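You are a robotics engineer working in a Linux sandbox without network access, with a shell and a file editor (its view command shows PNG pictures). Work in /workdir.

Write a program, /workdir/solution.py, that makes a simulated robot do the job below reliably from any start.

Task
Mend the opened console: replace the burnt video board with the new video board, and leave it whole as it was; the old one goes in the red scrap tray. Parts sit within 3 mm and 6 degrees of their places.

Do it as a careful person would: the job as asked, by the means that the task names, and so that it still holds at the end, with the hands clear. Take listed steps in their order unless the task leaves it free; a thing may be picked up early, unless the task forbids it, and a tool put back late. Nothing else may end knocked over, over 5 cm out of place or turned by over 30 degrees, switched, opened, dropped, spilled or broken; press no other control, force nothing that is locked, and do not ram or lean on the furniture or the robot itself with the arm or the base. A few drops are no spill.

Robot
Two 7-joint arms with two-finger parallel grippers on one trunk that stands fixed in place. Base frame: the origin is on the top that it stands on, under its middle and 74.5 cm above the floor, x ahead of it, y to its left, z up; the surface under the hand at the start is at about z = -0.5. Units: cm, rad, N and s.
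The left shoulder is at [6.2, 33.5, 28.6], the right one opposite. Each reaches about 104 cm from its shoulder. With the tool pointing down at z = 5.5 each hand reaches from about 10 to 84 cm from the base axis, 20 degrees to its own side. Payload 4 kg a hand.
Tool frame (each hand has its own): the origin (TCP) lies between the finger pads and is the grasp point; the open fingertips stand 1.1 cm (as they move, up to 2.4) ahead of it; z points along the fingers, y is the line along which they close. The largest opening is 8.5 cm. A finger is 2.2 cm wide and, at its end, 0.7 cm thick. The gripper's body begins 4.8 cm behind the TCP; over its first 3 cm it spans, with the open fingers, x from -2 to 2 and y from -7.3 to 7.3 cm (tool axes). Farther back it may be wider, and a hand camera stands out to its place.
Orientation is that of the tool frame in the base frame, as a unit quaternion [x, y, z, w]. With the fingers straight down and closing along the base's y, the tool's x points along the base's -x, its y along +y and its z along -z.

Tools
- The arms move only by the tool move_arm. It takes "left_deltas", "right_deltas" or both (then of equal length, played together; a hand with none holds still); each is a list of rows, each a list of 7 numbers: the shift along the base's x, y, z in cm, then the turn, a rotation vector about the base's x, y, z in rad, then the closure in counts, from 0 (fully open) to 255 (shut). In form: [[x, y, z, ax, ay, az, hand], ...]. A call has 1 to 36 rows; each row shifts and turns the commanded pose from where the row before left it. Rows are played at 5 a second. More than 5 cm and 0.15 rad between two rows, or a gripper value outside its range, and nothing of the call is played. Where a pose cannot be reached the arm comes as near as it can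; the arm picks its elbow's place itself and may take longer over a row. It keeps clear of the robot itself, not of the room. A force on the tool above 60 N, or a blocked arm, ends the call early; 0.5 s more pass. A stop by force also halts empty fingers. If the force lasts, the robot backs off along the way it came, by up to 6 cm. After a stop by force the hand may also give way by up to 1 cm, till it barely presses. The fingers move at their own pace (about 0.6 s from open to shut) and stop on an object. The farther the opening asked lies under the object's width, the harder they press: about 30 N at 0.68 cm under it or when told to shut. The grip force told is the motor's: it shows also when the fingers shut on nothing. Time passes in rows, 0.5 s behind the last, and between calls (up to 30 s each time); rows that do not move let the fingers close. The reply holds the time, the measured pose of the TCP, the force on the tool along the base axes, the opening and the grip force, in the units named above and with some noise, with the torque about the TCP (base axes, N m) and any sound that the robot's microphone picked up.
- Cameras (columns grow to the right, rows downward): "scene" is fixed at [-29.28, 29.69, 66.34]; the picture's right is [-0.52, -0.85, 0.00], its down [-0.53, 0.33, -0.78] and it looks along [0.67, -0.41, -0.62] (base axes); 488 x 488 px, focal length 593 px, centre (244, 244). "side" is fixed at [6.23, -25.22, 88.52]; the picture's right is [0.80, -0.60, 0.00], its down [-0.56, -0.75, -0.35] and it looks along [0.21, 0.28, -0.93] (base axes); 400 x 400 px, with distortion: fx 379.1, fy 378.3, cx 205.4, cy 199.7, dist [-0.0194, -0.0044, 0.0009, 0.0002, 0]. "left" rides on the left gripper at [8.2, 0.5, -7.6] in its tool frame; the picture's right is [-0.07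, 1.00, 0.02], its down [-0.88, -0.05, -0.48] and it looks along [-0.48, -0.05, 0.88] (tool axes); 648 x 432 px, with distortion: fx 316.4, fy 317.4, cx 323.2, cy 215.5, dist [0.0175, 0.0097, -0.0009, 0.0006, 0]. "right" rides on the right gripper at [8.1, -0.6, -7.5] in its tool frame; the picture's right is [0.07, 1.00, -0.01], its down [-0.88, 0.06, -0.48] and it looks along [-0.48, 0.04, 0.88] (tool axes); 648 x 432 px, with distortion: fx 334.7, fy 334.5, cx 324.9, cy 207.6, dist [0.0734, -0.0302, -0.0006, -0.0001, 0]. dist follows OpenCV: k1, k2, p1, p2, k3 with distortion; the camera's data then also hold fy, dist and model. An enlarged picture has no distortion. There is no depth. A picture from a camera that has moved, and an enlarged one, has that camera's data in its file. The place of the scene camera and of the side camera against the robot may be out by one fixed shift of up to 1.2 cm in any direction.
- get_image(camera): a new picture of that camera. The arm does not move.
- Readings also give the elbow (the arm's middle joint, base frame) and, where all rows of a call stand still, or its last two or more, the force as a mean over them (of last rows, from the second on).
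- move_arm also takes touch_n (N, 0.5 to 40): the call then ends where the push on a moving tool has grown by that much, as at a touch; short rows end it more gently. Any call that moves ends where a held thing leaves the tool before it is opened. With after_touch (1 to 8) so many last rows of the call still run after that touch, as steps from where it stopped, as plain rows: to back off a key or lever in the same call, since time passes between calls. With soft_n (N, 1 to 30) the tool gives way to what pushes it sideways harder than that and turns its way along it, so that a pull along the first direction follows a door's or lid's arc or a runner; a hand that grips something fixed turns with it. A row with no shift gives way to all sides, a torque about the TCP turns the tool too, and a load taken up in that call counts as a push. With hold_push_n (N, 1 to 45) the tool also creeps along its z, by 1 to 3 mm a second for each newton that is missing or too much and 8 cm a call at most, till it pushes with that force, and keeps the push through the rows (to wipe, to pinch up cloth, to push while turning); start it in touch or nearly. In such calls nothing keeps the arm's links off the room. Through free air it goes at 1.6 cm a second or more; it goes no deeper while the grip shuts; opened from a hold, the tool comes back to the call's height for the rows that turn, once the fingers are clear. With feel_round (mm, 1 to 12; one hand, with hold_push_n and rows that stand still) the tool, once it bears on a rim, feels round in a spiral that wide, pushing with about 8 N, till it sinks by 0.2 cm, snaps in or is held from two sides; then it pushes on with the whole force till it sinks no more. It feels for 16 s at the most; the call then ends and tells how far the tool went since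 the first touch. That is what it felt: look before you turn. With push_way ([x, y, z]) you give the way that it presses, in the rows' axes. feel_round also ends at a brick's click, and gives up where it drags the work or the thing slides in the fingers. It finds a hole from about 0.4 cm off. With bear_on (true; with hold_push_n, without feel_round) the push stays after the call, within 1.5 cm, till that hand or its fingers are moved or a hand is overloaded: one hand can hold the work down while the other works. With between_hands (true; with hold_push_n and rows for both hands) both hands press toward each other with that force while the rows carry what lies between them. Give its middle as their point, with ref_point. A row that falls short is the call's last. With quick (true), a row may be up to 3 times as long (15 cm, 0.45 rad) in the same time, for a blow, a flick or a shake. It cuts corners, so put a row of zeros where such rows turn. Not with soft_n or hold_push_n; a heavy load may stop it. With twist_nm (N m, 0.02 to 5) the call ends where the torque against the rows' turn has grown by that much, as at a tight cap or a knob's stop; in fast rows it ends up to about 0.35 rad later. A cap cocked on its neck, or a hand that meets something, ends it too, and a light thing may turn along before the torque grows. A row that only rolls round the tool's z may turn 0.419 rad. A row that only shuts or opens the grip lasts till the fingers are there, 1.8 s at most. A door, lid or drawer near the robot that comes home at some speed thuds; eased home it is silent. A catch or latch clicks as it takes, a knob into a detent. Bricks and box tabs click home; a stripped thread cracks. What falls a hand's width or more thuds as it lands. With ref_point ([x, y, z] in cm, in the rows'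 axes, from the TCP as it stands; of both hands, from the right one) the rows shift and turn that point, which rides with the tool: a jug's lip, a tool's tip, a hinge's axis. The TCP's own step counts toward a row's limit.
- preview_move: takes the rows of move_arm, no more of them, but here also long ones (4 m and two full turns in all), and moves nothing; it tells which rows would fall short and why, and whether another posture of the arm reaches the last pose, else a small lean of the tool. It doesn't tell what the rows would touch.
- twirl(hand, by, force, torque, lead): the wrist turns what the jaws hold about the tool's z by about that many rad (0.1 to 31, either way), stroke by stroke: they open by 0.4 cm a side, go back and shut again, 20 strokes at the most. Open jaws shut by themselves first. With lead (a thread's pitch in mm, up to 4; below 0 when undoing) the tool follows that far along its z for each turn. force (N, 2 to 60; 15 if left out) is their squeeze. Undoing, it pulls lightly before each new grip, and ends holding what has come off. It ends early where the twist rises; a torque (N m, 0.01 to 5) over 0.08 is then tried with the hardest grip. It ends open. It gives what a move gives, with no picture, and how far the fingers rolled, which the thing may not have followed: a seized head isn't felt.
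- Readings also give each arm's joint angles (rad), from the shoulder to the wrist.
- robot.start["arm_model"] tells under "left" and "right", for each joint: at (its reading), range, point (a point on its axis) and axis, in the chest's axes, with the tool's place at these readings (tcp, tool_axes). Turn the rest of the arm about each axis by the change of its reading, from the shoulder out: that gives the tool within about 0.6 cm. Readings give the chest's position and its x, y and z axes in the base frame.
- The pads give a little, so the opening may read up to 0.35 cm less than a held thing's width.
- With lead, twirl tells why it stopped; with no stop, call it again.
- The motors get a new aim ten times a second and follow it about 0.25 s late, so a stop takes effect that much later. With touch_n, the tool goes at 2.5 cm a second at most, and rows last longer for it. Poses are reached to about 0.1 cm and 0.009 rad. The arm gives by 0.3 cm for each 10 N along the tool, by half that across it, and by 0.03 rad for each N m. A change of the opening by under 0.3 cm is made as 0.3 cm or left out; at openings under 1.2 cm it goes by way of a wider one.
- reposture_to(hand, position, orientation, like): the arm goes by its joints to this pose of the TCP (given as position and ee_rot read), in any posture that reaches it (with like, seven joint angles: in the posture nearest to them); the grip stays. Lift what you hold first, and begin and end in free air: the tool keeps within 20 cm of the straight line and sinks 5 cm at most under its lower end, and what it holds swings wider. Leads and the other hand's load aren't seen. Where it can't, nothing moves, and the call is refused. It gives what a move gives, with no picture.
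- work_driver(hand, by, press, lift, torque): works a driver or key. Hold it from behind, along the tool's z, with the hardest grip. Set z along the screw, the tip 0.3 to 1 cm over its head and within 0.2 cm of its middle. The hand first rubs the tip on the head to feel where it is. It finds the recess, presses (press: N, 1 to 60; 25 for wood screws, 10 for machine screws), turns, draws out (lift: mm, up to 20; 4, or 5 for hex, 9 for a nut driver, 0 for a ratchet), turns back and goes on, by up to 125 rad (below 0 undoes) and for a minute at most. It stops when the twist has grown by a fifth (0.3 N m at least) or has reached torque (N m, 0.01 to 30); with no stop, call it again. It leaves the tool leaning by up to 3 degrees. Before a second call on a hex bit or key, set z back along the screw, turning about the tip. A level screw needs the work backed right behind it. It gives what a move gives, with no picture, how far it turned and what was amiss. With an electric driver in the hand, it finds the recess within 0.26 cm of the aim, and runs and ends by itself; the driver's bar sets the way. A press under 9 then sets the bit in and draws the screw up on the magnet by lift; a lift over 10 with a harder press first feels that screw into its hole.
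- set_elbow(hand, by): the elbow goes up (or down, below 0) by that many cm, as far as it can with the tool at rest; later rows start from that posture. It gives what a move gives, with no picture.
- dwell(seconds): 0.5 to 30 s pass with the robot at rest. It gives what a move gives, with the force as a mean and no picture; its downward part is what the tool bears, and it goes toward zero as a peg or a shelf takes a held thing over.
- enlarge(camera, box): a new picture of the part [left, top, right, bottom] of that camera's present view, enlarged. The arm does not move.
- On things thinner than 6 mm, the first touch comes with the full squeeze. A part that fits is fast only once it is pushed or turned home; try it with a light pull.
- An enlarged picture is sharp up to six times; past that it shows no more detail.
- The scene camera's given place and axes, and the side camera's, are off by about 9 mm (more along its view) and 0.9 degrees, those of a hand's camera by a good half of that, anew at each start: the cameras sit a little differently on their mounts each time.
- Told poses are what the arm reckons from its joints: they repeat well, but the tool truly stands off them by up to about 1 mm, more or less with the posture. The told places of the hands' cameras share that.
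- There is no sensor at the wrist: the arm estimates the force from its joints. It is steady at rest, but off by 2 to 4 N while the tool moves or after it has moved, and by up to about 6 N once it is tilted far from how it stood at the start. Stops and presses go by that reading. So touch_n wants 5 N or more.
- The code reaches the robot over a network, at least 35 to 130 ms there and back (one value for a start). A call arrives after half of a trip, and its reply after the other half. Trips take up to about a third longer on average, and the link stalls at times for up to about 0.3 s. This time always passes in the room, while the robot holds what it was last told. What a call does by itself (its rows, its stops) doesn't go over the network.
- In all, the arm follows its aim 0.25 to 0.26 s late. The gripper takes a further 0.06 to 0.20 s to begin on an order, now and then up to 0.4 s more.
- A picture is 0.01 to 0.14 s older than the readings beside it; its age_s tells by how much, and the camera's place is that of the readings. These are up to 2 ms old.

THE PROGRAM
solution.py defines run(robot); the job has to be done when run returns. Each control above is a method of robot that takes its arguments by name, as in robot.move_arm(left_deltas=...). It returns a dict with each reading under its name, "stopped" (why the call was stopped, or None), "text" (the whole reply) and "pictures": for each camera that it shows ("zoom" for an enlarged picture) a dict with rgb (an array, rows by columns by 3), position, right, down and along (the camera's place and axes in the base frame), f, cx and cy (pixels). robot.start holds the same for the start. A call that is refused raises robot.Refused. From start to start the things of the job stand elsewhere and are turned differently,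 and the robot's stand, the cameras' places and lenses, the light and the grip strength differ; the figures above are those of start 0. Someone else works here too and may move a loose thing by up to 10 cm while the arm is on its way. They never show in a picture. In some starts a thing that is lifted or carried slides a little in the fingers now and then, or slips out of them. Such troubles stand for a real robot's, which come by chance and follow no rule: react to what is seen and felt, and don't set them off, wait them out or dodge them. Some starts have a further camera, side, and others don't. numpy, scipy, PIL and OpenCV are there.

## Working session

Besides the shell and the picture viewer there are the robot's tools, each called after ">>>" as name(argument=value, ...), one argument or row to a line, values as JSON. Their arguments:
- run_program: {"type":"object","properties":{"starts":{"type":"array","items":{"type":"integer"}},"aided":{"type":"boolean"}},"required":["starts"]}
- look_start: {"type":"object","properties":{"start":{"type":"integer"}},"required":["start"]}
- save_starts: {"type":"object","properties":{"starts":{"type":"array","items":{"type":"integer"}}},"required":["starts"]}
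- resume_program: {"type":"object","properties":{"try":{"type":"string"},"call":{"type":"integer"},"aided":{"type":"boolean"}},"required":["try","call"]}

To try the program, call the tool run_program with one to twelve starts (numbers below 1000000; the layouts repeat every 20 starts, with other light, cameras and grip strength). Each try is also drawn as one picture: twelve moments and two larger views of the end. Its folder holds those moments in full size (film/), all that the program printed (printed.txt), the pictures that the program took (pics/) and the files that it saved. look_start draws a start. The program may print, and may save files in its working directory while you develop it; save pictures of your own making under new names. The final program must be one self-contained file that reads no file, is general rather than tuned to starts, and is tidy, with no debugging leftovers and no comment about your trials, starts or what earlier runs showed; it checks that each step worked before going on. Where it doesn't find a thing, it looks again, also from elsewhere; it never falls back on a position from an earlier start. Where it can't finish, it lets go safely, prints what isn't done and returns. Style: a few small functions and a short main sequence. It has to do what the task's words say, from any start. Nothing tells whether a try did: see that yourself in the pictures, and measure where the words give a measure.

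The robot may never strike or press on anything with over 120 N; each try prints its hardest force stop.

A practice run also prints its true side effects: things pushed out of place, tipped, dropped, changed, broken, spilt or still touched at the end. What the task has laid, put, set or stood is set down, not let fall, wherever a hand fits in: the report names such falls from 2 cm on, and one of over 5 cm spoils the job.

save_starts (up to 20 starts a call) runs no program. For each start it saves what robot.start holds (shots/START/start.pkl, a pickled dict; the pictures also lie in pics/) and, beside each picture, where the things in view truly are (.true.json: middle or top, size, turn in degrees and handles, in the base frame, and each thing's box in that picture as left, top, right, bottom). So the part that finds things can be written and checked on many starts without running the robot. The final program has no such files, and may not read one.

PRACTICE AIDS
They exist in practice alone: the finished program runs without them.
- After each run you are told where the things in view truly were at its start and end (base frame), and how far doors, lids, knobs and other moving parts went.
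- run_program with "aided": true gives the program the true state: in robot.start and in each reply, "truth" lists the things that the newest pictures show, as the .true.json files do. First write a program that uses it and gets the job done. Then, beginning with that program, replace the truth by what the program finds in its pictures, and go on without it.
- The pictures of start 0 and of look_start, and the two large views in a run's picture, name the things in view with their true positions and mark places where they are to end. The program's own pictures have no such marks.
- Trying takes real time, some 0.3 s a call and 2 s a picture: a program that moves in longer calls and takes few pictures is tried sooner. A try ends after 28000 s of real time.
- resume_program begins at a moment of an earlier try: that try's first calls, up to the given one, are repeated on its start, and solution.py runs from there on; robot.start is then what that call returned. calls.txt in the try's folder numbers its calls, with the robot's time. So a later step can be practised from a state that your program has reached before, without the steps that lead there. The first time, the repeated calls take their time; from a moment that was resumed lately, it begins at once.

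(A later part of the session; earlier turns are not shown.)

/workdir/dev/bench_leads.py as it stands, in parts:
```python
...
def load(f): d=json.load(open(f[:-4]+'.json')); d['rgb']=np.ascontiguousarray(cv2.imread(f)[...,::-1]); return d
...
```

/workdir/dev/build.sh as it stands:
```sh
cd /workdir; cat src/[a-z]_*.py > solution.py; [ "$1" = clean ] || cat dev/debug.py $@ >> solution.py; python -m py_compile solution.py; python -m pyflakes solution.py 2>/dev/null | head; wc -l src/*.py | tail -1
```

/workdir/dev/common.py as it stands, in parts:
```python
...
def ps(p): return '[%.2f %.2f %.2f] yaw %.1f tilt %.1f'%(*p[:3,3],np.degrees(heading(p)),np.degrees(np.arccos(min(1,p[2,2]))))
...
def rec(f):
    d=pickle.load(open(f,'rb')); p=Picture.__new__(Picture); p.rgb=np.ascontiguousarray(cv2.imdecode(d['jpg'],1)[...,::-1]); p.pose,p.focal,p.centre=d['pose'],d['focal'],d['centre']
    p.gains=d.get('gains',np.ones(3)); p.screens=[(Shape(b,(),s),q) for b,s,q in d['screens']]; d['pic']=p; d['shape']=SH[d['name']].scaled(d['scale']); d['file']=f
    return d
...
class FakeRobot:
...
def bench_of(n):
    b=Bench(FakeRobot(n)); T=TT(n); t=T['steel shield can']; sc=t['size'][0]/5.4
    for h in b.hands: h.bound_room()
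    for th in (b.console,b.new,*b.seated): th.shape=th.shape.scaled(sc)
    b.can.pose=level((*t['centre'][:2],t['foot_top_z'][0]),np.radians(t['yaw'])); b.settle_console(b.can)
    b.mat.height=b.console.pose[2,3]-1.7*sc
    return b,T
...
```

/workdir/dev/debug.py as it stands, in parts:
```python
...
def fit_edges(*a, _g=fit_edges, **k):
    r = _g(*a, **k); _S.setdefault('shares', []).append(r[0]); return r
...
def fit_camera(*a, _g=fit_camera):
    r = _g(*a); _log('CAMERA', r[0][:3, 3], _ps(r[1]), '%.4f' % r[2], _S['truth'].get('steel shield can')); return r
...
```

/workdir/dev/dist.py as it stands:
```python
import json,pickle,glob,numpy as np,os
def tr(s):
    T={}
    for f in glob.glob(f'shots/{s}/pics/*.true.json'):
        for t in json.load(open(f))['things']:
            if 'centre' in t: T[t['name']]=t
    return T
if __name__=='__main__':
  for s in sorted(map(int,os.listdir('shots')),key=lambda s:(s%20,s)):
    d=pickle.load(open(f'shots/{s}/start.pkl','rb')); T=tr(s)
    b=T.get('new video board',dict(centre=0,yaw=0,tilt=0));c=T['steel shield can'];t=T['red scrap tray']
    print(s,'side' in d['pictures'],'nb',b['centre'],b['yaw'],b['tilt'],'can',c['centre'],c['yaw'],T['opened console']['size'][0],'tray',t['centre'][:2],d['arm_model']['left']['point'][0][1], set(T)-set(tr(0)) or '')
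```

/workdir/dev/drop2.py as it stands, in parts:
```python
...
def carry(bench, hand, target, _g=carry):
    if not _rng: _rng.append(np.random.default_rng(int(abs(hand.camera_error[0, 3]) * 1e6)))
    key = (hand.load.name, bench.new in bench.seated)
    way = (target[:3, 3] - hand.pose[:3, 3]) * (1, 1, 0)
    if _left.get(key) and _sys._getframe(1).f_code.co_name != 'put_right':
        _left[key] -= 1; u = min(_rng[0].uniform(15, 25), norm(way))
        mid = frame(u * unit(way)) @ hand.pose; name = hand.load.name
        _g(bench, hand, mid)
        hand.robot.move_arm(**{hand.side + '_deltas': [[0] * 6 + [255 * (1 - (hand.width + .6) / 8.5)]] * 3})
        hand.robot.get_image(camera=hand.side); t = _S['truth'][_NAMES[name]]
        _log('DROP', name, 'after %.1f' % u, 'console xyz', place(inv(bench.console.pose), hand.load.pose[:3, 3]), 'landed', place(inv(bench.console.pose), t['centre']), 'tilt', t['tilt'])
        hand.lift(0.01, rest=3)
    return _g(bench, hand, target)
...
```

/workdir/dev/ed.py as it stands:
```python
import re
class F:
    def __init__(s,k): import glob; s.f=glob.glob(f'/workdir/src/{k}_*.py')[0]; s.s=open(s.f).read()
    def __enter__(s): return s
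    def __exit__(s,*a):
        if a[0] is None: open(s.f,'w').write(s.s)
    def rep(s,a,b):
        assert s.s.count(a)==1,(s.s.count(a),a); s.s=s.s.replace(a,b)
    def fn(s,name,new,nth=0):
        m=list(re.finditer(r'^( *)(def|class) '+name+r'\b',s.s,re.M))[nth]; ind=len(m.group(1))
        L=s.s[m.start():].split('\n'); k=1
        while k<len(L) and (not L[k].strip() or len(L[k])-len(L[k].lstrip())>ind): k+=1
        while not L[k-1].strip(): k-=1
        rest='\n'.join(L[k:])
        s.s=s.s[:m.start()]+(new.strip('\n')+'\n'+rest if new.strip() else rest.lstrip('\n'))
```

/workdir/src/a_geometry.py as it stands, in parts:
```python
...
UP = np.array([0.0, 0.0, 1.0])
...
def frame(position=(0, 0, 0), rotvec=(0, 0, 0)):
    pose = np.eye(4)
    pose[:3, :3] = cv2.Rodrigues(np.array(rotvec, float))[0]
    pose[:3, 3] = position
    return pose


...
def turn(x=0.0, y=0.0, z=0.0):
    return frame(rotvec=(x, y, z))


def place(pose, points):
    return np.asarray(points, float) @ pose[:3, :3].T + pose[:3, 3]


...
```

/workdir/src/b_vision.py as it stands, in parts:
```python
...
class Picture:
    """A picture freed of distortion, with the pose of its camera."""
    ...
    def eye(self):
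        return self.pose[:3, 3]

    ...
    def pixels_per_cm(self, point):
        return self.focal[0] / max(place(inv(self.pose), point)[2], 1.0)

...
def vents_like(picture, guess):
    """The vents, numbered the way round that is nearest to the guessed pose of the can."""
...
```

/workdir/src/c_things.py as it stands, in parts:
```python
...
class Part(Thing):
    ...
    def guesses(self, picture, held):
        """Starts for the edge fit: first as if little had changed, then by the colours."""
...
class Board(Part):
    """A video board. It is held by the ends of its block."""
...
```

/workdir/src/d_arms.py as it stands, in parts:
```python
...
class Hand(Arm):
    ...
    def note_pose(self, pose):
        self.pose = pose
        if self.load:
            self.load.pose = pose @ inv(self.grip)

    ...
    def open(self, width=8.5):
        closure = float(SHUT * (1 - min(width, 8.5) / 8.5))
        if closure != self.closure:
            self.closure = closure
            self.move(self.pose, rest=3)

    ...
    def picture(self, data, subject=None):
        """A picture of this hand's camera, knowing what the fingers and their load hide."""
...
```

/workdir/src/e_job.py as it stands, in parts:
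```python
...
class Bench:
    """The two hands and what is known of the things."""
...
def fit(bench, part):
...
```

View /tmp/a.png

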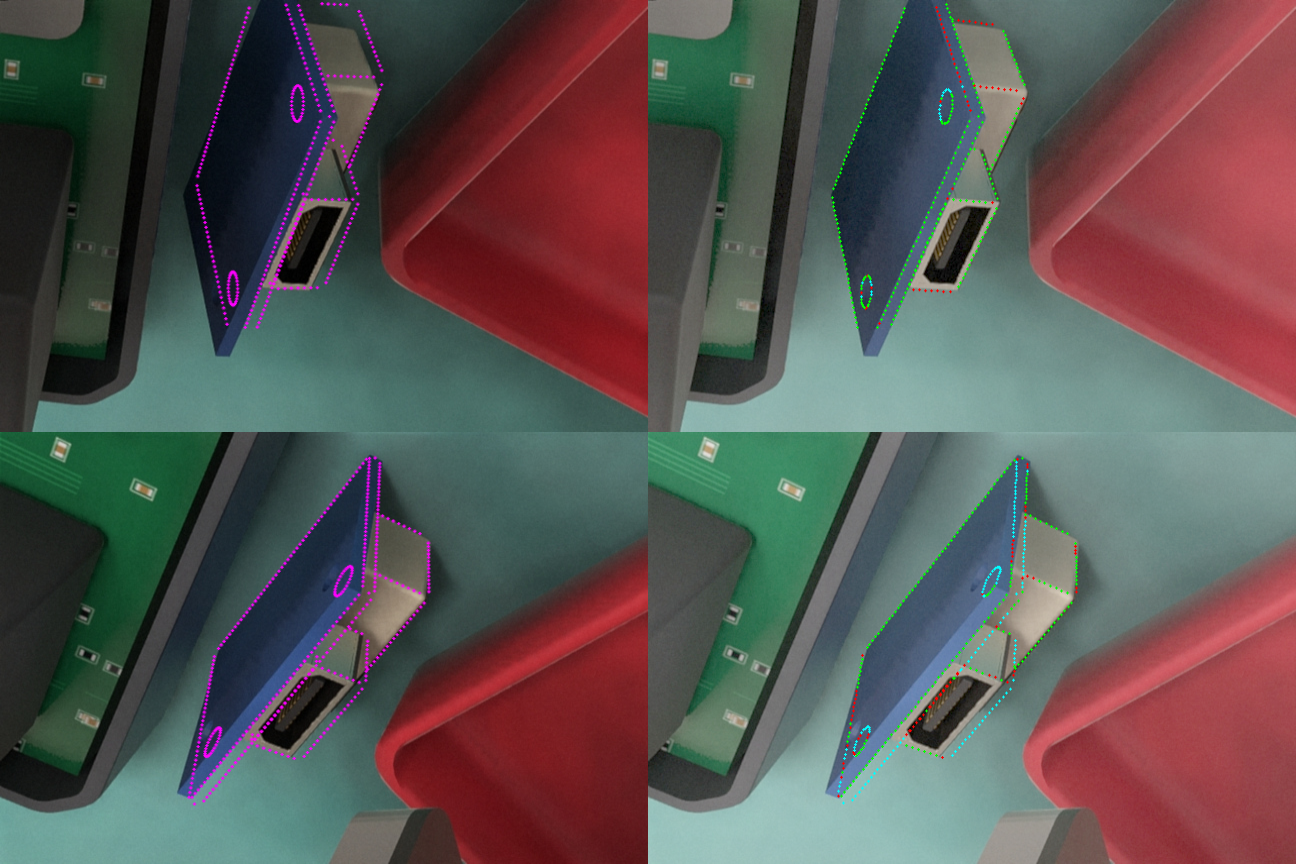

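```bash
cd /workdir && cat > dev/r4.py <<'E'
import sys; sys.path.insert(0,'/workdir/dev')
from common import *
from multiprocessing import Pool
cv2.setNumThreads(1)
NUDGES=[turn()]+[frame(rotvec=s*0.12*a) for a in np.eye(3) for s in (1,-1)]
def job(f):
    d=rec(f); pic=d['pic']; t=d['truth']
    th=Board(d['name'],d['shape'],0); th.pose=d['before']
    try:
        fits=[(lambda r:(r[0]-.1*('x' in g[2]),r[1]))(fit_edges(th.shape,pic,*g)) for g in th.guesses(pic,False)]
        s0,p0=max(fits,key=lambda x:x[0]); s,p=s0,p0
        for n in NUDGES:
            if s>.75: break
            r=fit_edges(th.shape,pic,p@n,.25,'xyz')
            if r[0]-.1>s: s,p=r[0]-.1,r[1]
    except NotFound: return None
    th.pose=p
    return f,s0,s,norm(place(p0,th.shape.middle)-t['centre']),norm(th.middle-t['centre']),th.quarters,ps(p),t['yaw'],t['tilt']
fs=[]
for f in sorted(glob.glob('runs/03[0-9]*/*_measure_[nb]*.pkl')):
    d=pickle.load(open(f,'rb'))
    if d['err']!='None' and d['truth'] and not d['held']: fs.append(f)
print(len(fs)); fs=fs[::max(1,len(fs)//500)]+[f for f in fs if '036_start85/197' in f or '036_start85/247' in f]
with Pool(2) as P: R=[r for r in P.map(job,fs) if r]
pickle.dump(R,open('/tmp/r4.pkl','wb'))
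for r in R:
    if r[2]>.38: print(r[0][5:],'%.2f -> %.2f  err %.2f -> %.2f'%r[1:5],*r[5:])
print(np.histogram([r[1] for r in R],np.arange(0,1,.1))[0],np.histogram([r[2] for r in R],np.arange(0,1,.1))[0])
E
OMP_NUM_THREADS=1 timeout 570 python dev/r4.py
```

```text
699
```

```bash
cd /workdir && sed -i 's#len(fs)//500#len(fs)//330#' dev/r4.py && OMP_NUM_THREADS=1 OPENBLAS_NUM_THREADS=1 python dev/r4.py
```

```text
699
030_start74/1173_measure_burnt.pkl 0.51 -> 0.51  err 24.09 -> 24.09 1 [57.02 -8.99 2.01] yaw -88.7 tilt 127.3 -55.0 11
030_start74/1308_measure_burnt.pkl 0.14 -> 0.45  err 18.25 -> 18.32 1 [54.49 -0.02 3.15] yaw 16.7 tilt 94.7 -55.0 11
030_start74/1320_measure_burnt.pkl 0.47 -> 0.47  err 35.41 -> 35.41 1 [57.72 -23.66 1.77] yaw -78.9 tilt 115.9 -55.0 11
030_start74/1458_measure_burnt.pkl 0.37 -> 0.40  err 31.47 -> 31.44 1 [58.27 -17.62 2.20] yaw 99.6 tilt 57.3 -55.0 11
030_start74/1474_measure_burnt.pkl 0.48 -> 0.48  err 16.11 -> 16.11 1 [34.63 -10.64 4.40] yaw 123.4 tilt 71.8 -55.0 11
030_start74/306_measure_burnt.pkl 0.42 -> 0.52  err 0.22 -> 0.19 0 [37.28 5.70 2.81] yaw -54.0 tilt 10.5 -54.0 11
030_start74/312_measure_burnt.pkl 0.31 -> 0.40  err 1.35 -> 1.32 1 [37.24 5.55 4.18] yaw -53.5 tilt 62.2 -54.0 11
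030_start74/341_measure_burnt.pkl 0.48 -> 0.66  err 12.25 -> 13.40 1 [49.80 1.35 7.82] yaw -66.1 tilt 69.5 -54.0 11
030_start74/364_measure_burnt.pkl 0.48 -> 0.48  err 5.54 -> 5.54 0 [33.06 2.61 1.38] yaw 30.3 tilt 0.0 -54.0 11
030_start74/671_measure_burnt.pkl 0.37 -> 0.40  err 16.38 -> 16.41 -1 [34.23 -10.75 5.54] yaw -63.1 tilt 71.6 -54.0 11
033_start89/225_measure_burnt.pkl 0.35 -> 0.40  err 4.85 -> 4.97 0 [22.15 9.01 5.90] yaw 129.2 tilt 50.5 -74.0 52
033_start89/246_measure_burnt.pkl 0.43 -> 0.43  err 7.69 -> 7.69 0 [25.50 2.88 2.70] yaw -73.9 tilt 0.0 -74.0 52
034_start89/251_measure_burnt.pkl 0.35 -> 0.38  err 4.02 -> 4.01 1 [25.22 2.46 4.09] yaw -81.2 tilt 69.0 -83.0 0
034_start89/260_measure_burnt.pkl 0.39 -> 0.39  err 4.25 -> 4.25 0 [24.51 2.81 1.96] yaw 106.4 tilt 0.0 -83.0 0
034_start89/290_measure_burnt.pkl 0.41 -> 0.41  err 4.49 -> 4.49 1 [25.33 2.95 3.86] yaw 110.0 tilt 90.0 -83.0 0
034_start89/292_measure_burnt.pkl 0.36 -> 0.42  err 7.73 -> 7.87 1 [33.28 2.14 5.04] yaw -69.6 tilt 63.8 -83.0 0
034_start97/202_measure_new.pkl 0.42 -> 0.42  err 20.33 -> 20.33 0 [45.15 -1.10 0.26] yaw -7.0 tilt 0.0 -50.0 0
036_start85/260_measure_burnt.pkl 0.42 -> 0.50  err 20.06 -> 19.90 0 [61.32 9.61 2.13] yaw 84.8 tilt 42.8 -1.0 104
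036_start85/348_measure_burnt.pkl 0.39 -> 0.46  err 20.34 -> 20.46 0 [51.82 -4.50 3.73] yaw 131.4 tilt 51.4 -1.0 104
036_start85/197_measure_burnt.pkl 0.29 -> 0.60  err 1.22 -> 0.35 -1 [42.01 12.38 2.46] yaw -0.4 tilt 103.9 -1.0 104
036_start85/247_measure_burnt.pkl 0.40 -> 0.57  err 0.14 -> 0.42 -1 [41.95 12.46 2.51] yaw -0.6 tilt 103.9 -1.0 104
[ 19 148 143  31  10   1   0   0   0] [ 16 121 145  52  13   3   2   0   0]
```

```bash
cd /workdir && rm -rf src_036 && cp -r src src_036 && sh dev/build.sh clean && md5sum solution.py && grep -nE "open\(|pickle|truth|print\(" solution.py | grep -v "hand.open\|self.open\|def open"; cat runs/030_start74/printed.txt
```

```text
 1488 total
1b7f29e3822bc4154c64f852c4551ade  solution.py
1470:            print(f"Trouble: {trouble}.")
1488:    print(f"Not done: {undone}." if undone else "The console is mended.")
Trouble: the burnt board is not between the fingers.
Trouble: the fingers met something beside the burnt board.
Trouble: the burnt board is not where it was expected.
Trouble: the fingers met something beside the burnt board.
Trouble: the fingers met something beside the burnt board.
Trouble: the burnt board is not between the fingers.
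Trouble: the burnt board is not between the fingers.
Trouble: the fingers met something beside the burnt board.
Not done: put the burnt board in the scrap tray; fit the new board; put the shield can back.
calls 1591 real 2518 s cpu 821
```

>>> run_program(
  starts=[200,201,202,203,204,205,206,207,208,209,211,218],
)

```text
start 200: the program ran to its end; ended at 331 s after 257 calls; force stops 0; side effects: none; picture: runs/037_start200/film.png
truly, at the start (base frame, cm): new video board middle [34.1, -19.4, 0.9], turned 41.0 degrees; steel shield can middle [24.6, -7.9, 2.8], turned -75.0 degrees; red scrap tray top [23.5, 19.2, 0.7], turned -81.0 degrees; video board leaflet middle [52.1, 6.6, 12.7], turned -77.0 degrees; opened console middle [28.7, -1.9, 2.5], turned -75.0 degrees; red scrap tray middle [23.5, 19.2, 1.5], turned 99.0 degrees; teal job board middle [26.6, -5.2, 0.2], turned -77.0 degrees
truly, at the end (base frame, cm): new video board middle [24.6, -7.8, 2.8], turned -75.0 degrees; steel shield can middle [24.6, -7.8, 2.8], turned -74.0 degrees; burnt video board middle [22.7, 18.7, 1.3], turned -56.0 degrees; red scrap tray top [23.5, 19.2, 0.7], turned -81.0 degrees; teal job board middle [26.6, -5.2, 0.2], turned -77.0 degrees; opened console middle [28.7, -1.9, 2.5], turned -75.0 degrees; red scrap tray middle [23.5, 19.2, 1.5], turned 99.0 degrees; video board leaflet middle [52.1, 6.6, 12.7], turned -77.0 degrees
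The console is mended.

start 201: the program ran to its end; ended at 648 s after 485 calls; force stops 0; side effects: none; picture: runs/037_start201/film.png
truly, at the start (base frame, cm): new video board middle [41.5, -25.7, 0.8], turned 135.0 degrees; steel shield can middle [30.3, -10.5, 3.0], turned -102.0 degrees; red scrap tray top [40.7, 15.1, 0.4], turned -101.0 degrees; red scrap tray middle [40.7, 15.1, 1.2], turned 79.0 degrees; video board leaflet middle [62.3, -14.5, 12.5], turned -101.0 degrees; opened console middle [37.4, -6.5, 2.7], turned -102.0 degrees; teal job board middle [35.4, -7.7, 0.1], turned -101.0 degrees
truly, at the end (base frame, cm): new video board middle [30.3, -10.5, 2.9], turned -102.0 degrees; steel shield can middle [30.3, -10.5, 3.0], turned -102.0 degrees; burnt video board middle [40.0, 14.5, 1.2], turned -73.0 degrees; red scrap tray top [40.7, 15.1, 0.4], turned -101.0 degrees; opened console middle [37.4, -6.5, 2.7], turned -102.0 degrees; teal job board middle [35.4, -7.7, 0.1], turned -101.0 degrees; red scrap tray middle [40.7, 15.1, 1.2], turned 79.0 degrees; video board leaflet middle [62.3, -14.5, 12.5], turned -101.0 degrees
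Trouble: the views of the shield can disagree.
Trouble: the views of the shield can disagree.
Trouble: the views of the shield can disagree.
Trouble: the views of the shield can disagree.
Trouble: the views of the shield can disagree.
The console is mended.

start 202: the program ran to its end; ended at 327 s after 258 calls; force stops 0; side effects: none; picture: runs/037_start202/film.png
truly, at the start (base frame, cm): new video board middle [37.4, -20.5, 0.9], turned -119.0 degrees; steel shield can middle [31.4, -6.5, 2.5], turned -88.0 degrees; red scrap tray top [38.2, 20.7, 0.2], turned -97.0 degrees; red scrap tray middle [38.2, 20.7, 1.1], turned 83.0 degrees; opened console middle [37.1, -1.3, 2.2], turned -88.0 degrees; video board leaflet middle [62.2, -4.6, 12.3], turned -92.0 degrees; teal job board middle [34.2, -2.5, -0.2], turned -92.0 degrees
truly, at the end (base frame, cm): new video board middle [31.5, -6.5, 2.5], turned -88.0 degrees; steel shield can middle [31.5, -6.5, 2.5], turned -88.0 degrees; burnt video board middle [37.9, 20.2, 0.9], turned -51.0 degrees; red scrap tray top [38.2, 20.7, 0.2], turned -97.0 degrees; opened console middle [37.1, -1.2, 2.2], turned -88.0 degrees; teal job board middle [34.3, -2.4, -0.2], turned -92.0 degrees; video board leaflet middle [62.2, -4.6, 12.3], turned -92.0 degrees; red scrap tray middle [38.2, 20.7, 1.1], turned 83.0 degrees
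The console is mended.

start 203: the program ran to its end; ended at 352 s after 261 calls; force stops 0; side effects: none; picture: runs/037_start203/film.png
truly, at the start (base frame, cm): new video board middle [38.8, -16.0, 0.8], turned 86.0 degrees; steel shield can middle [31.9, -3.8, 2.9], turned -93.0 degrees; red scrap tray top [42.7, 24.2, 0.5], turned 74.0 degrees; red scrap tray middle [42.7, 24.2, 1.3], turned -106.0 degrees; opened console middle [38.1, 1.0, 2.6], turned -93.0 degrees; teal job board middle [37.3, -2.8, 0.1], turned -99.0 degrees; video board leaflet middle [64.2, -7.2, 12.6], turned -99.0 degrees
truly, at the end (base frame, cm): new video board middle [31.9, -3.8, 2.9], turned -93.0 degrees; steel shield can middle [31.9, -3.8, 2.9], turned -93.0 degrees; burnt video board middle [42.3, 24.0, 1.2], turned -58.0 degrees; red scrap tray top [42.7, 24.2, 0.5], turned 74.0 degrees; opened console middle [38.1, 1.0, 2.6], turned -93.0 degrees; teal job board middle [37.3, -2.8, 0.1], turned -99.0 degrees; video board leaflet middle [64.2, -7.2, 12.6], turned -99.0 degrees; red scrap tray middle [42.7, 24.2, 1.3], turned -106.0 degrees; yellow plug middle [19.1, -74.5, -0.1], turned -9.0 degrees; black plug middle [15.6, -73.8, -0.1], turned -9.0 degrees; white plug middle [22.7, -75.1, -0.1], turned -9.0 degrees; red plug middle [12.0, -73.3, -0.1], turned -9.0 degrees
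The console is mended.

start 204: the program ran to its end; ended at 335 s after 260 calls; force stops 0; side effects: none; picture: runs/037_start204/film.png
truly, at the start (base frame, cm): new video board middle [47.3, -13.0, 1.5], turned -143.0 degrees; steel shield can middle [31.3, 1.2, 3.7], turned -78.0 degrees; red scrap tray top [32.9, 29.3, 1.1], turned -62.0 degrees; video board leaflet middle [61.7, 10.3, 13.2], turned -78.0 degrees; opened console middle [36.3, 7.8, 3.3], turned -78.0 degrees; red scrap tray middle [32.9, 29.3, 1.9], turned 118.0 degrees; teal job board middle [35.1, 4.5, 0.7], turned -78.0 degrees
truly, at the end (base frame, cm): new video board middle [31.4, 1.3, 3.6], turned -77.0 degrees; steel shield can middle [31.4, 1.3, 3.7], turned -77.0 degrees; burnt video board middle [32.3, 28.8, 1.9], turned -38.0 degrees; red scrap tray top [32.9, 29.3, 1.1], turned -62.0 degrees; red scrap tray middle [32.9, 29.3, 1.9], turned 118.0 degrees; teal job board middle [35.1, 4.5, 0.7], turned -78.0 degrees; opened console middle [36.3, 7.8, 3.3], turned -78.0 degrees; video board leaflet middle [61.7, 10.3, 13.2], turned -78.0 degrees
The console is mended.

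start 205: the program ran to its end; ended at 348 s after 270 calls; force stops 0; side effects: none; picture: runs/037_start205/film.png
truly, at the start (base frame, cm): new video board middle [38.2, -23.8, 2.1], turned -11.0 degrees; steel shield can middle [34.6, -8.5, 3.5], turned -81.0 degrees; red scrap tray top [40.7, 21.0, 1.0], turned -107.0 degrees; red scrap tray middle [40.7, 21.0, 1.7], turned 73.0 degrees; opened console middle [39.8, -2.4, 3.1], turned -81.0 degrees; video board leaflet middle [64.3, -6.1, 13.1], turned -92.0 degrees; teal job board middle [37.0, -5.3, 0.6], turned -92.0 degrees
truly, at the end (base frame, cm): new video board middle [34.6, -8.5, 3.4], turned -81.0 degrees; steel shield can middle [34.6, -8.5, 3.5], turned -81.0 degrees; burnt video board middle [40.4, 20.7, 1.7], turned -49.0 degrees; red scrap tray top [40.7, 21.0, 1.0], turned -107.0 degrees; teal job board middle [37.0, -5.3, 0.6], turned -92.0 degrees; opened console middle [39.8, -2.4, 3.1], turned -81.0 degrees; video board leaflet middle [64.3, -6.1, 13.1], turned -92.0 degrees; red scrap tray middle [40.7, 21.0, 1.7], turned 73.0 degrees
The console is mended.

start 206: the program ran to its end; ended at 314 s after 249 calls; force stops 0; side effects: none; picture: runs/037_start206/film.png
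truly, at the start (base frame, cm): new video board middle [42.0, -20.0, 1.1], turned 146.0 degrees; steel shield can middle [30.4, -4.0, 3.3], turned -104.0 degrees; red scrap tray top [41.3, 20.9, 0.8], turned -9.0 degrees; video board leaflet middle [63.5, -8.8, 12.9], turned -104.0 degrees; red scrap tray middle [41.3, 20.9, 1.5], turned 171.0 degrees; opened console middle [37.6, -0.3, 3.0], turned -104.0 degrees; teal job board middle [36.4, -2.8, 0.4], turned -103.0 degrees
truly, at the end (base frame, cm): new video board middle [30.4, -3.9, 3.2], turned -104.0 degrees; steel shield can middle [30.4, -3.9, 3.3], turned -104.0 degrees; burnt video board middle [40.6, 20.4, 1.5], turned -65.0 degrees; red scrap tray top [41.3, 20.9, 0.8], turned -9.0 degrees; opened console middle [37.6, -0.3, 3.0], turned -104.0 degrees; teal job board middle [36.4, -2.8, 0.4], turned -103.0 degrees; red scrap tray middle [41.3, 20.9, 1.5], turned 171.0 degrees; video board leaflet middle [63.5, -8.8, 12.9], turned -104.0 degrees
The console is mended.

start 207: the program ran to its end; ended at 366 s after 267 calls; force stops 0; side effects: none; picture: runs/037_start207/film.png
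truly, at the start (base frame, cm): new video board middle [44.0, -17.8, 1.3], turned -16.0 degrees; steel shield can middle [32.9, -5.8, 3.4], turned -94.0 degrees; red scrap tray top [42.0, 19.4, 0.9], turned -108.0 degrees; red scrap tray middle [42.0, 19.4, 1.7], turned 72.0 degrees; opened console middle [39.3, -1.0, 3.1], turned -94.0 degrees; video board leaflet middle [64.8, -6.0, 13.0], turned -95.0 degrees; teal job board middle [37.2, -3.6, 0.5], turned -94.0 degrees
truly, at the end (base frame, cm): new video board middle [32.9, -5.7, 3.4], turned -95.0 degrees; steel shield can middle [32.9, -5.7, 3.4], turned -95.0 degrees; burnt video board middle [41.1, 18.8, 1.6], turned -66.0 degrees; red scrap tray top [42.0, 19.4, 0.9], turned -108.0 degrees; teal job board middle [37.2, -3.6, 0.5], turned -94.0 degrees; opened console middle [39.4, -0.9, 3.1], turned -94.0 degrees; red scrap tray middle [42.0, 19.4, 1.7], turned 72.0 degrees; video board leaflet middle [64.8, -6.0, 13.0], turned -95.0 degrees
The console is mended.

start 208: the program ran to its end; ended at 396 s after 288 calls; force stops 0; side effects: none; picture: runs/037_start208/film.png
truly, at the start (base frame, cm): new video board middle [44.0, -24.7, 1.2], turned -39.0 degrees; steel shield can middle [32.4, -9.2, 3.1], turned -101.0 degrees; red scrap tray top [37.8, 17.0, 0.9], turned 73.0 degrees; red scrap tray middle [37.8, 17.0, 1.7], turned -107.0 degrees; opened console middle [38.6, -5.6, 2.8], turned -101.0 degrees; video board leaflet middle [64.6, -5.4, 13.0], turned -87.0 degrees; teal job board middle [37.4, -7.0, 0.5], turned -87.0 degrees
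truly, at the end (base frame, cm): steel shield can middle [32.4, -9.1, 3.1], turned -102.0 degrees; burnt video board middle [37.1, 16.8, 1.6], turned -72.0 degrees; red scrap tray top [37.8, 17.1, 0.9], turned 73.0 degrees; opened console middle [38.7, -5.6, 2.8], turned -101.0 degrees; teal job board middle [37.4, -7.0, 0.5], turned -87.0 degrees; red scrap tray middle [37.8, 17.1, 1.7], turned -107.0 degrees; video board leaflet middle [64.6, -5.4, 13.0], turned -87.0 degrees
The console is mended.

start 209: the program ran to its end; ended at 381 s after 299 calls; force stops 0; side effects: none; picture: runs/037_start209/film.png
truly, at the start (base frame, cm): new video board middle [41.1, -23.7, 0.9], turned 121.0 degrees; steel shield can middle [25.9, -9.1, 3.0], turned -74.0 degrees; red scrap tray top [25.5, 19.8, 0.5], turned 39.0 degrees; video board leaflet middle [57.3, -0.2, 12.6], turned -80.0 degrees; opened console middle [30.2, -2.5, 2.7], turned -74.0 degrees; teal job board middle [30.5, -5.0, 0.1], turned -80.0 degrees; red scrap tray middle [25.5, 19.8, 1.4], turned -141.0 degrees
truly, at the end (base frame, cm): new video board middle [25.9, -9.0, 2.9], turned -75.0 degrees; steel shield can middle [25.9, -9.0, 3.0], turned -74.0 degrees; burnt video board middle [24.6, 19.8, 1.3], turned -48.0 degrees; red scrap tray top [25.5, 19.8, 0.5], turned 39.0 degrees; opened console middle [30.3, -2.4, 2.7], turned -74.0 degrees; teal job board middle [30.5, -5.0, 0.1], turned -80.0 degrees; red scrap tray middle [25.5, 19.8, 1.4], turned -141.0 degrees; video board leaflet middle [57.3, -0.2, 12.6], turned -80.0 degrees
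The console is mended.

start 211: the program ran to its end; ended at 383 s after 276 calls; force stops 0; side effects: none; picture: runs/037_start211/film.png
truly, at the start (base frame, cm): new video board middle [35.3, 1.8, 2.2], turned -54.0 degrees; steel shield can middle [47.5, 8.3, 3.5], turned -164.0 degrees; red scrap tray top [73.6, 10.2, 1.1], turned -165.0 degrees; video board leaflet middle [57.2, -20.3, 13.1], turned -165.0 degrees; opened console middle [54.3, 4.0, 3.2], turned -164.0 degrees; teal job board middle [50.3, 6.1, 0.6], turned -165.0 degrees
truly, at the end (base frame, cm): new video board middle [47.5, 8.4, 3.5], turned -164.0 degrees; steel shield can middle [47.5, 8.4, 3.5], turned -163.0 degrees; burnt video board middle [73.5, 10.6, 1.8], turned -154.0 degrees; red scrap tray top [73.6, 10.2, 1.1], turned -165.0 degrees; teal job board middle [50.3, 6.1, 0.6], turned -165.0 degrees; opened console middle [54.3, 4.0, 3.2], turned -164.0 degrees; red scrap tray middle [73.6, 10.2, 1.9], turned 15.0 degrees; video board leaflet middle [57.2, -20.3, 13.1], turned -165.0 degrees
The console is mended.

start 218: the program ran to its end; ended at 401 s after 289 calls; force stops 0; side effects: none; picture: runs/037_start218/film.png
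truly, at the start (base frame, cm): new video board middle [34.9, 0.6, 1.3], turned 9.0 degrees; steel shield can middle [41.3, 16.6, 3.4], turned -152.0 degrees; red scrap tray top [66.6, 25.1, 1.0], turned 102.0 degrees; video board leaflet middle [59.4, -9.9, 13.1], turned -147.0 degrees; opened console middle [48.4, 13.7, 3.1], turned -152.0 degrees; teal job board middle [43.0, 12.1, 0.6], turned -146.0 degrees; red scrap tray middle [66.6, 25.1, 1.9], turned -78.0 degrees
truly, at the end (base frame, cm): new video board middle [41.4, 16.6, 3.3], turned -152.0 degrees; steel shield can middle [41.4, 16.6, 3.4], turned -152.0 degrees; burnt video board middle [66.2, 25.8, 1.7], turned -142.0 degrees; red scrap tray top [66.6, 25.2, 1.0], turned 102.0 degrees; opened console middle [48.5, 13.8, 3.1], turned -152.0 degrees; teal job board middle [43.1, 12.2, 0.6], turned -146.0 degrees; red scrap tray middle [66.6, 25.2, 1.9], turned -78.0 degrees; video board leaflet middle [59.4, -9.9, 13.1], turned -147.0 degrees
The console is mended.
```

```bash
cd /workdir && ls runs/037_start201/ runs/037_start201/pics | head -80; head -50 runs/037_start201/calls.txt | cut -c1-120; ls runs/037_start208/pics/*.png | tail -22
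```

```text
runs/037_start201/:
calls.txt
film
film.png
pics
printed.txt
solution.py

runs/037_start201/pics:
000_left.json
000_left.png
000_right.json
000_right.png
000_scene.json
000_scene.png
000_side.json
000_side.png
001_scene.json
001_scene.png
002_side.json
002_side.png
003_left.json
003_left.png
004_right.json
004_right.png
012_zoom.json
012_zoom.png
013_right.json
013_right.png
018_zoom.json
018_zoom.png
019_zoom.json
019_zoom.png
026_zoom.json
026_zoom.png
027_zoom.json
027_zoom.png
035_zoom.json
035_zoom.png
036_zoom.json
036_zoom.png
041_zoom.json
041_zoom.png
042_zoom.json
042_zoom.png
057_zoom.json
057_zoom.png
058_right.json
058_right.png
064_zoom.json
064_zoom.png
065_zoom.json
065_zoom.png
073_zoom.json
073_zoom.png
074_zoom.json
074_zoom.png
081_zoom.json
081_zoom.png
082_zoom.json
082_zoom.png
087_zoom.json
087_zoom.png
088_zoom.json
088_zoom.png
096_zoom.json
096_zoom.png
097_right.json
097_right.png
103_zoom.json
103_zoom.png
104_zoom.json
104_zoom.png
112_zoom.json
112_zoom.png
113_zoom.json
113_zoom.png
120_zoom.json
120_zoom.png
121_zoom.json
1 0.2 s get_image
2 0.3 s get_image
3 0.5 s get_image
4 0.6 s get_image
5 16.5 s reposture_to
6 18.5 s reposture_to
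7 20.4 s reposture_to
8 21.8 s reposture_to
9 22.8 s move_arm
10 22.8 s enlarge
11 22.9 s get_image
12 25.4 s reposture_to
13 26.5 s reposture_to
14 27.5 s move_arm
15 27.6 s enlarge
16 27.7 s enlarge
17 28.9 s reposture_to
18 31.6 s reposture_to
19 33.1 s reposture_to
20 34.7 s reposture_to
21 35.7 s move_arm
22 35.8 s enlarge
23 36.0 s enlarge
24 37.6 s reposture_to
25 39.2 s reposture_to
26 44.6 s reposture_to
27 45.8 s reposture_to
28 46.8 s move_arm
29 46.9 s enlarge
30 47.1 s enlarge
31 48.4 s reposture_to
32 51.5 s reposture_to
33 52.5 s move_arm
34 52.6 s enlarge
35 52.8 s enlarge
36 53.8 s move_arm
37 55.2 s move_arm
38 57.3 s reposture_to
39 58.6 s reposture_to
40 59.8 s reposture_to
41 61.4 s reposture_to
42 62.4 s move_arm
43 63.8 s reposture_to
44 65.3 s reposture_to
45 67.0 s reposture_to
46 68.0 s move_arm
47 68.0 s enlarge
48 68.2 s get_image
49 70.2 s reposture_to
50 72.1 s reposture_to
runs/037_start208/pics/202_side.png
runs/037_start208/pics/203_left.png
runs/037_start208/pics/204_right.png
runs/037_start208/pics/209_zoom.png
runs/037_start208/pics/210_zoom.png
runs/037_start208/pics/211_zoom.png
runs/037_start208/pics/229_zoom.png
runs/037_start208/pics/235_zoom.png
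runs/037_start208/pics/241_zoom.png
runs/037_start208/pics/242_zoom.png
runs/037_start208/pics/245_zoom.png
runs/037_start208/pics/248_zoom.png
runs/037_start208/pics/261_zoom.png
runs/037_start208/pics/276_zoom.png
runs/037_start208/pics/290_zoom.png
runs/037_start208/pics/297_zoom.png
runs/037_start208/pics/302_zoom.png
runs/037_start208/pics/307_zoom.png
runs/037_start208/pics/308_zoom.png
runs/037_start208/pics/312_zoom.png
runs/037_start208/pics/314_zoom.png
runs/037_start208/pics/326_zoom.png
```

View /workdir/runs/037_start208/film.png

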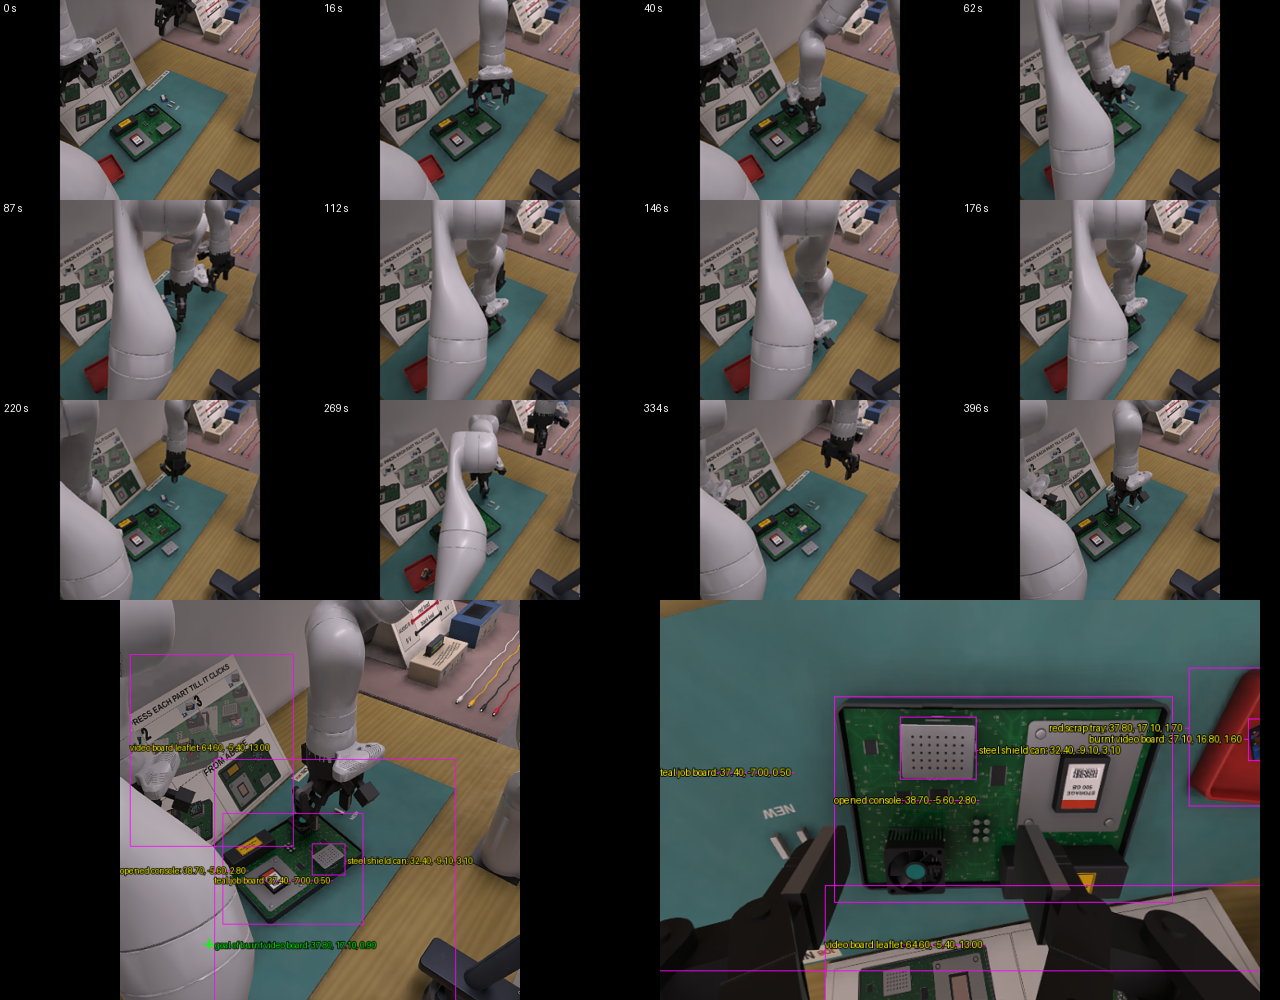

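```bash
cd /workdir && cat runs/037_start201/pics/019_zoom.json; echo; cat > dev/r5.py <<'E'
import sys; sys.path.insert(0,'/workdir/dev')
from common import *
import common
R=sys.argv[1]; n=int(R.split('start')[1]); b,_=bench_of(n%20)
def load(f):
    d=json.load(open(f[:-3]+'json')); d=d.get('camera',d); d['rgb']=cv2.imread(f)[...,::-1]; return Picture(d)
fs=sorted(glob.glob(f'runs/{R}/pics/*_zoom.png')); num=[int(os.path.basename(f).split('_')[0]) for f in fs]
second=[f for i,f in enumerate(fs) if i and num[i]==num[i-1]+1]
ls=least_squares; last=[]
def l2(*a,**k):
    r=ls(*a,**k); last[:]=[r]; return r
common.least_squares=l2
for k in range(int(sys.argv[2])):
    grp=second[4*k:4*k+4]; pics=[load(f) for f in grp]
    views=[(p,*vents_like(p,b.can.pose)) for p in pics]
    try: fit_camera(views,b.can.pose); r='ok'
    except Trouble as e: r='BAD'
    f=last[0]; print([os.path.basename(g)[:3] for g in grp],r,'std %.3f'%np.std(f.fun),'x',f.x,'true',ps(b.can.pose))
    i=6
    for p,pts,px in views:
        g=f.fun[i:i+2*len(pts)].reshape(-1,2); i+=2*len(pts); print('    n',len(pts),'rms %.2f max %.2f mean'%(g.std(),abs(g).max()),g.mean(0),'px/cm %.0f'%p.pixels_per_cm(b.can.pose[:3,3]))
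E
python dev/r5.py 037_start201 7
```

```text
{"position": [38.59, -17.89, 28.42], "right": [-0.7401, -0.6719, -0.0264], "down": [-0.6219, 0.669, 0.4069], "along": [-0.2558, 0.3176, -0.9131], "f": 1676.3, "cx": 187.1, "cy": 178.2, "age_s": 0.033}
['019', '027', '036', '042'] BAD std 0.090 x [ -0.334  -0.469   2.02   -0.001   0.003   0.009  30.293 -10.476   1.864  -1.775   1.062] true [30.30 -10.50 1.90] yaw -102.0 tilt 0.0
    n 35 rms 0.07 max 0.20 mean [ 0.012 -0.018] px/cm 58
    n 35 rms 0.09 max 0.24 mean [-0.011  0.004] px/cm 52
    n 35 rms 0.09 max 0.29 mean [0.006 0.033] px/cm 50
    n 35 rms 0.06 max 0.16 mean [-0.019  0.002] px/cm 52
['065', '074', '082', '088'] BAD std 0.109 x [ -0.347  -0.492   2.002  -0.     -0.001   0.011  30.274 -10.437   1.861  -1.779   1.062] true [30.30 -10.50 1.90] yaw -102.0 tilt 0.0
    n 35 rms 0.08 max 0.19 mean [-0.003 -0.048] px/cm 58
    n 35 rms 0.08 max 0.19 mean [-0.002 -0.051] px/cm 52
    n 35 rms 0.08 max 0.23 mean [-0.01   0.007] px/cm 50
    n 35 rms 0.13 max 0.35 mean [0.01 0.12] px/cm 52
['104', '113', '121', '127'] BAD std 0.082 x [ -0.337  -0.486   2.005  -0.001   0.001   0.004  30.29  -10.496   1.853  -1.771   1.063] true [30.30 -10.50 1.90] yaw -102.0 tilt 0.0
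    n 35 rms 0.05 max 0.14 mean [-0.006  0.016] px/cm 58
    n 35 rms 0.08 max 0.21 mean [-0.042  0.018] px/cm 52
    n 35 rms 0.07 max 0.17 mean [0.032 0.002] px/cm 50
    n 35 rms 0.07 max 0.17 mean [ 0.014 -0.04 ] px/cm 52
['140', '148', '156', '161'] BAD std 0.086 x [ -0.335  -0.49    1.978  -0.002   0.001   0.007  30.304 -10.494   1.884  -1.775   1.064] true [30.30 -10.50 1.90] yaw -102.0 tilt 0.0
    n 35 rms 0.07 max 0.19 mean [ 0.001 -0.004] px/cm 58
    n 35 rms 0.08 max 0.23 mean [-0.005 -0.046] px/cm 52
    n 35 rms 0.07 max 0.15 mean [-0.016  0.046] px/cm 50
    n 35 rms 0.07 max 0.19 mean [0.021 0.015] px/cm 52
['177', '184', '192', '198'] BAD std 0.097 x [ -0.332  -0.536   1.995  -0.002   0.003   0.007  30.321 -10.502   1.832  -1.774   1.064] true [30.30 -10.50 1.90] yaw -102.0 tilt 0.0
    n 35 rms 0.07 max 0.24 mean [ 0.02  -0.039] px/cm 59
    n 35 rms 0.09 max 0.23 mean [-0.046  0.027] px/cm 52
    n 35 rms 0.10 max 0.26 mean [ 0.001 -0.015] px/cm 50
    n 35 rms 0.08 max 0.27 mean [0.008 0.06 ] px/cm 52
['213', '220', '228', '234'] BAD std 0.093 x [ -0.29   -0.454   1.93   -0.002  -0.001   0.01   30.307 -10.507   1.931  -1.778   1.064] true [30.30 -10.50 1.90] yaw -102.0 tilt 0.0
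    n 35 rms 0.07 max 0.17 mean [-0.012  0.026] px/cm 58
    n 35 rms 0.07 max 0.18 mean [-0.018 -0.036] px/cm 52
    n 35 rms 0.08 max 0.22 mean [0.01 0.04] px/cm 50
    n 35 rms 0.10 max 0.25 mean [ 0.028 -0.029] px/cm 52
['249', '256', '264', '269'] ok std 0.083 x [ -0.349  -0.288   0.857   0.008   0.004   0.005  30.359 -10.602   1.906  -1.778   1.065] true [30.30 -10.50 1.90] yaw -102.0 tilt 0.0
    n 35 rms 0.06 max 0.17 mean [ 0.01  -0.006] px/cm 60
    n 35 rms 0.09 max 0.20 mean [-0.087  0.02 ] px/cm 56
    n 35 rms 0.08 max 0.27 mean [ 0.022 -0.013] px/cm 54
    n 35 rms 0.07 max 0.20 mean [ 0.045 -0.002] px/cm 56
```

```bash
cd /workdir && cat > /tmp/t2.py <<'E'
import sys; sys.path.insert(0,'/workdir/dev')
from common import *
rows={}
for f in sorted(glob.glob('runs/0[1-3]*/log.txt')):
    n=int(f.split('start')[1].split('/')[0].split('_')[0]); side=None
    for l in open(f):
        m=re.search(r'> calibrate (\w+)',l)
        if m: side=m[1]
        m=re.search(r'CAMERA \[([^\]]*)\]',l)
        if m and side and (n,side) not in rows: rows[n,side]=np.array(m[1].split(),float)[:3]
E=np.array(list(rows.values())); print(len(E),'mean',E.mean(0),'std',E.std(0),'min',E.min(0),'max',E.max(0),'norm',np.sort(norm(E,axis=1))[-8:])
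T=[];EE=[]
for (n,side),e in rows.items():
    if n<60:
        b=Bench(FakeRobot(n)); h=b.hands[side=='right']; T.append((h.camera.eye,place(h.camera.pose,e),)); EE.append(e)
T=np.array(T); print('told',T[:,0].mean(0),T[:,0].std(0),'true',T[:,1].mean(0),T[:,1].std(0))
E
python /tmp/t2.py
```

```text
148 mean [ 0.046 -0.077 -0.087] std [0.303 0.332 0.666] min [-0.81 -0.92 -1.74] max [0.94 0.85 1.51] norm [1.337 1.424 1.474 1.492 1.633 1.647 1.76  1.853]
told [ 7.967  0.005 -7.728] [0.301 0.357 0.221] true [ 8.068  0.062 -7.794] [0.446 0.466 0.611]
```

```bash
cd /workdir && cat > /tmp/e.py <<'E'
import sys; sys.path.insert(0,'/workdir/dev')
from ed import F
with F('b') as f:
    f.rep("norm(fit.x[:3]) > 2:","norm(fit.x[:3]) > 4:")
with F('d') as f:
    f.rep("""        self.camera.pose = inv(self.pose) @ self.camera.pose
        self.camera_error = np.eye(4)
""","""        self.camera.pose = self.told_mount = inv(self.pose) @ self.camera.pose
""")
    f.rep("aim = place(self.camera.pose, distance * UP)","aim = place(self.told_mount, distance * UP)")
    f.rep("""        self.note_pose(picture.pose @ inv(self.camera.pose))
        picture.pose, picture.gains = picture.pose @ self.camera_error, self.camera.gains
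""","""        self.note_pose(picture.pose @ inv(self.told_mount))
        picture.pose, picture.gains = self.pose @ self.camera.pose, self.camera.gains
""")
with F('e') as f:
    f.rep("""    hand.camera_error, bench.can.pose, scale = fit_camera(views, guess)
""","""    error, bench.can.pose, scale = fit_camera(views, guess)
    hand.camera.pose = hand.camera.pose @ error
""")
E
python /tmp/e.py; grep -n "camera_error" src/*.py dev/*.py; sed -i 's/hand.camera_error\[0, 3\]/hand.camera.pose[0, 3]/' dev/drop.py dev/drop2.py
for r in $(ls runs | grep -E "^0(28|30|37)_"); do echo -n "$r "; timeout 100 python dev/r5.py $r 2 2>&1 | grep -oE "(ok|BAD) std [0-9.]+|Error.*|NotFound.*" | tr '\n' ' '; echo; done
```

```text
dev/drop.py:6:    if not _rng: _rng.append(np.random.default_rng(int(abs(hand.camera_error[0, 3]) * 1e6)))
dev/drop2.py:6:    if not _rng: _rng.append(np.random.default_rng(int(abs(hand.camera_error[0, 3]) * 1e6)))
028_start60 NotFound: the shield can is not where it was expected 
028_start61 NotFound: the shield can is not where it was expected 
028_start62 NotFound: the shield can is not where it was expected 
028_start63 NotFound: the shield can is not where it was expected 
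028_start64 NotFound: the shield can is not where it was expected 
028_start65 NotFound: the shield can is not where it was expected 
028_start66 NotFound: the shield can is not where it was expected 
028_start67 ok std 0.000 ok std 0.000 
028_start68 NotFound: the shield can is not where it was expected 
028_start69 NotFound: the shield can is not where it was expected 
028_start70 NotFound: the shield can is not where it was expected 
028_start71 NotFound: the shield can is not where it was expected 
030_start72 ok std 0.072 ok std 0.078 
030_start73 ok std 0.103 NotFound: the shield can is not where it was expected 
030_start74 ok std 0.099 ok std 0.073 
030_start75 ok std 0.073 ok std 0.079 
030_start76 ok std 0.075 ok std 0.089 
030_start77 ok std 0.074 ok std 0.091 
030_start78 ok std 0.103 ok std 0.077 
030_start79 ok std 0.072 ok std 0.077 
030_start80 ok std 0.078 ok std 0.071 
030_start81 ok std 0.082 ok std 0.080 
030_start82 ok std 0.086 ok std 0.077 
030_start83 ok std 0.083 ok std 0.061 
037_start200 ok std 0.079 ok std 0.075 
037_start201 ok std 0.090 ok std 0.109 
037_start202 ok std 0.082 ok std 0.073 
037_start203 ok std 0.067 ok std 0.078 
037_start204 ok std 0.080 ok std 0.070 
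037_start205 ok std 0.076 ok std 0.085 
037_start206 ok std 0.074 ok std 0.084 
037_start207 ok std 0.082 ok std 0.077 
037_start208 ok std 0.081 ok std 0.078 
037_start209 ok std 0.080 ok std 0.078 
037_start211 ok std 0.092 ok std 0.069 
037_start218 ok std 0.090 ok std 0.096 
```

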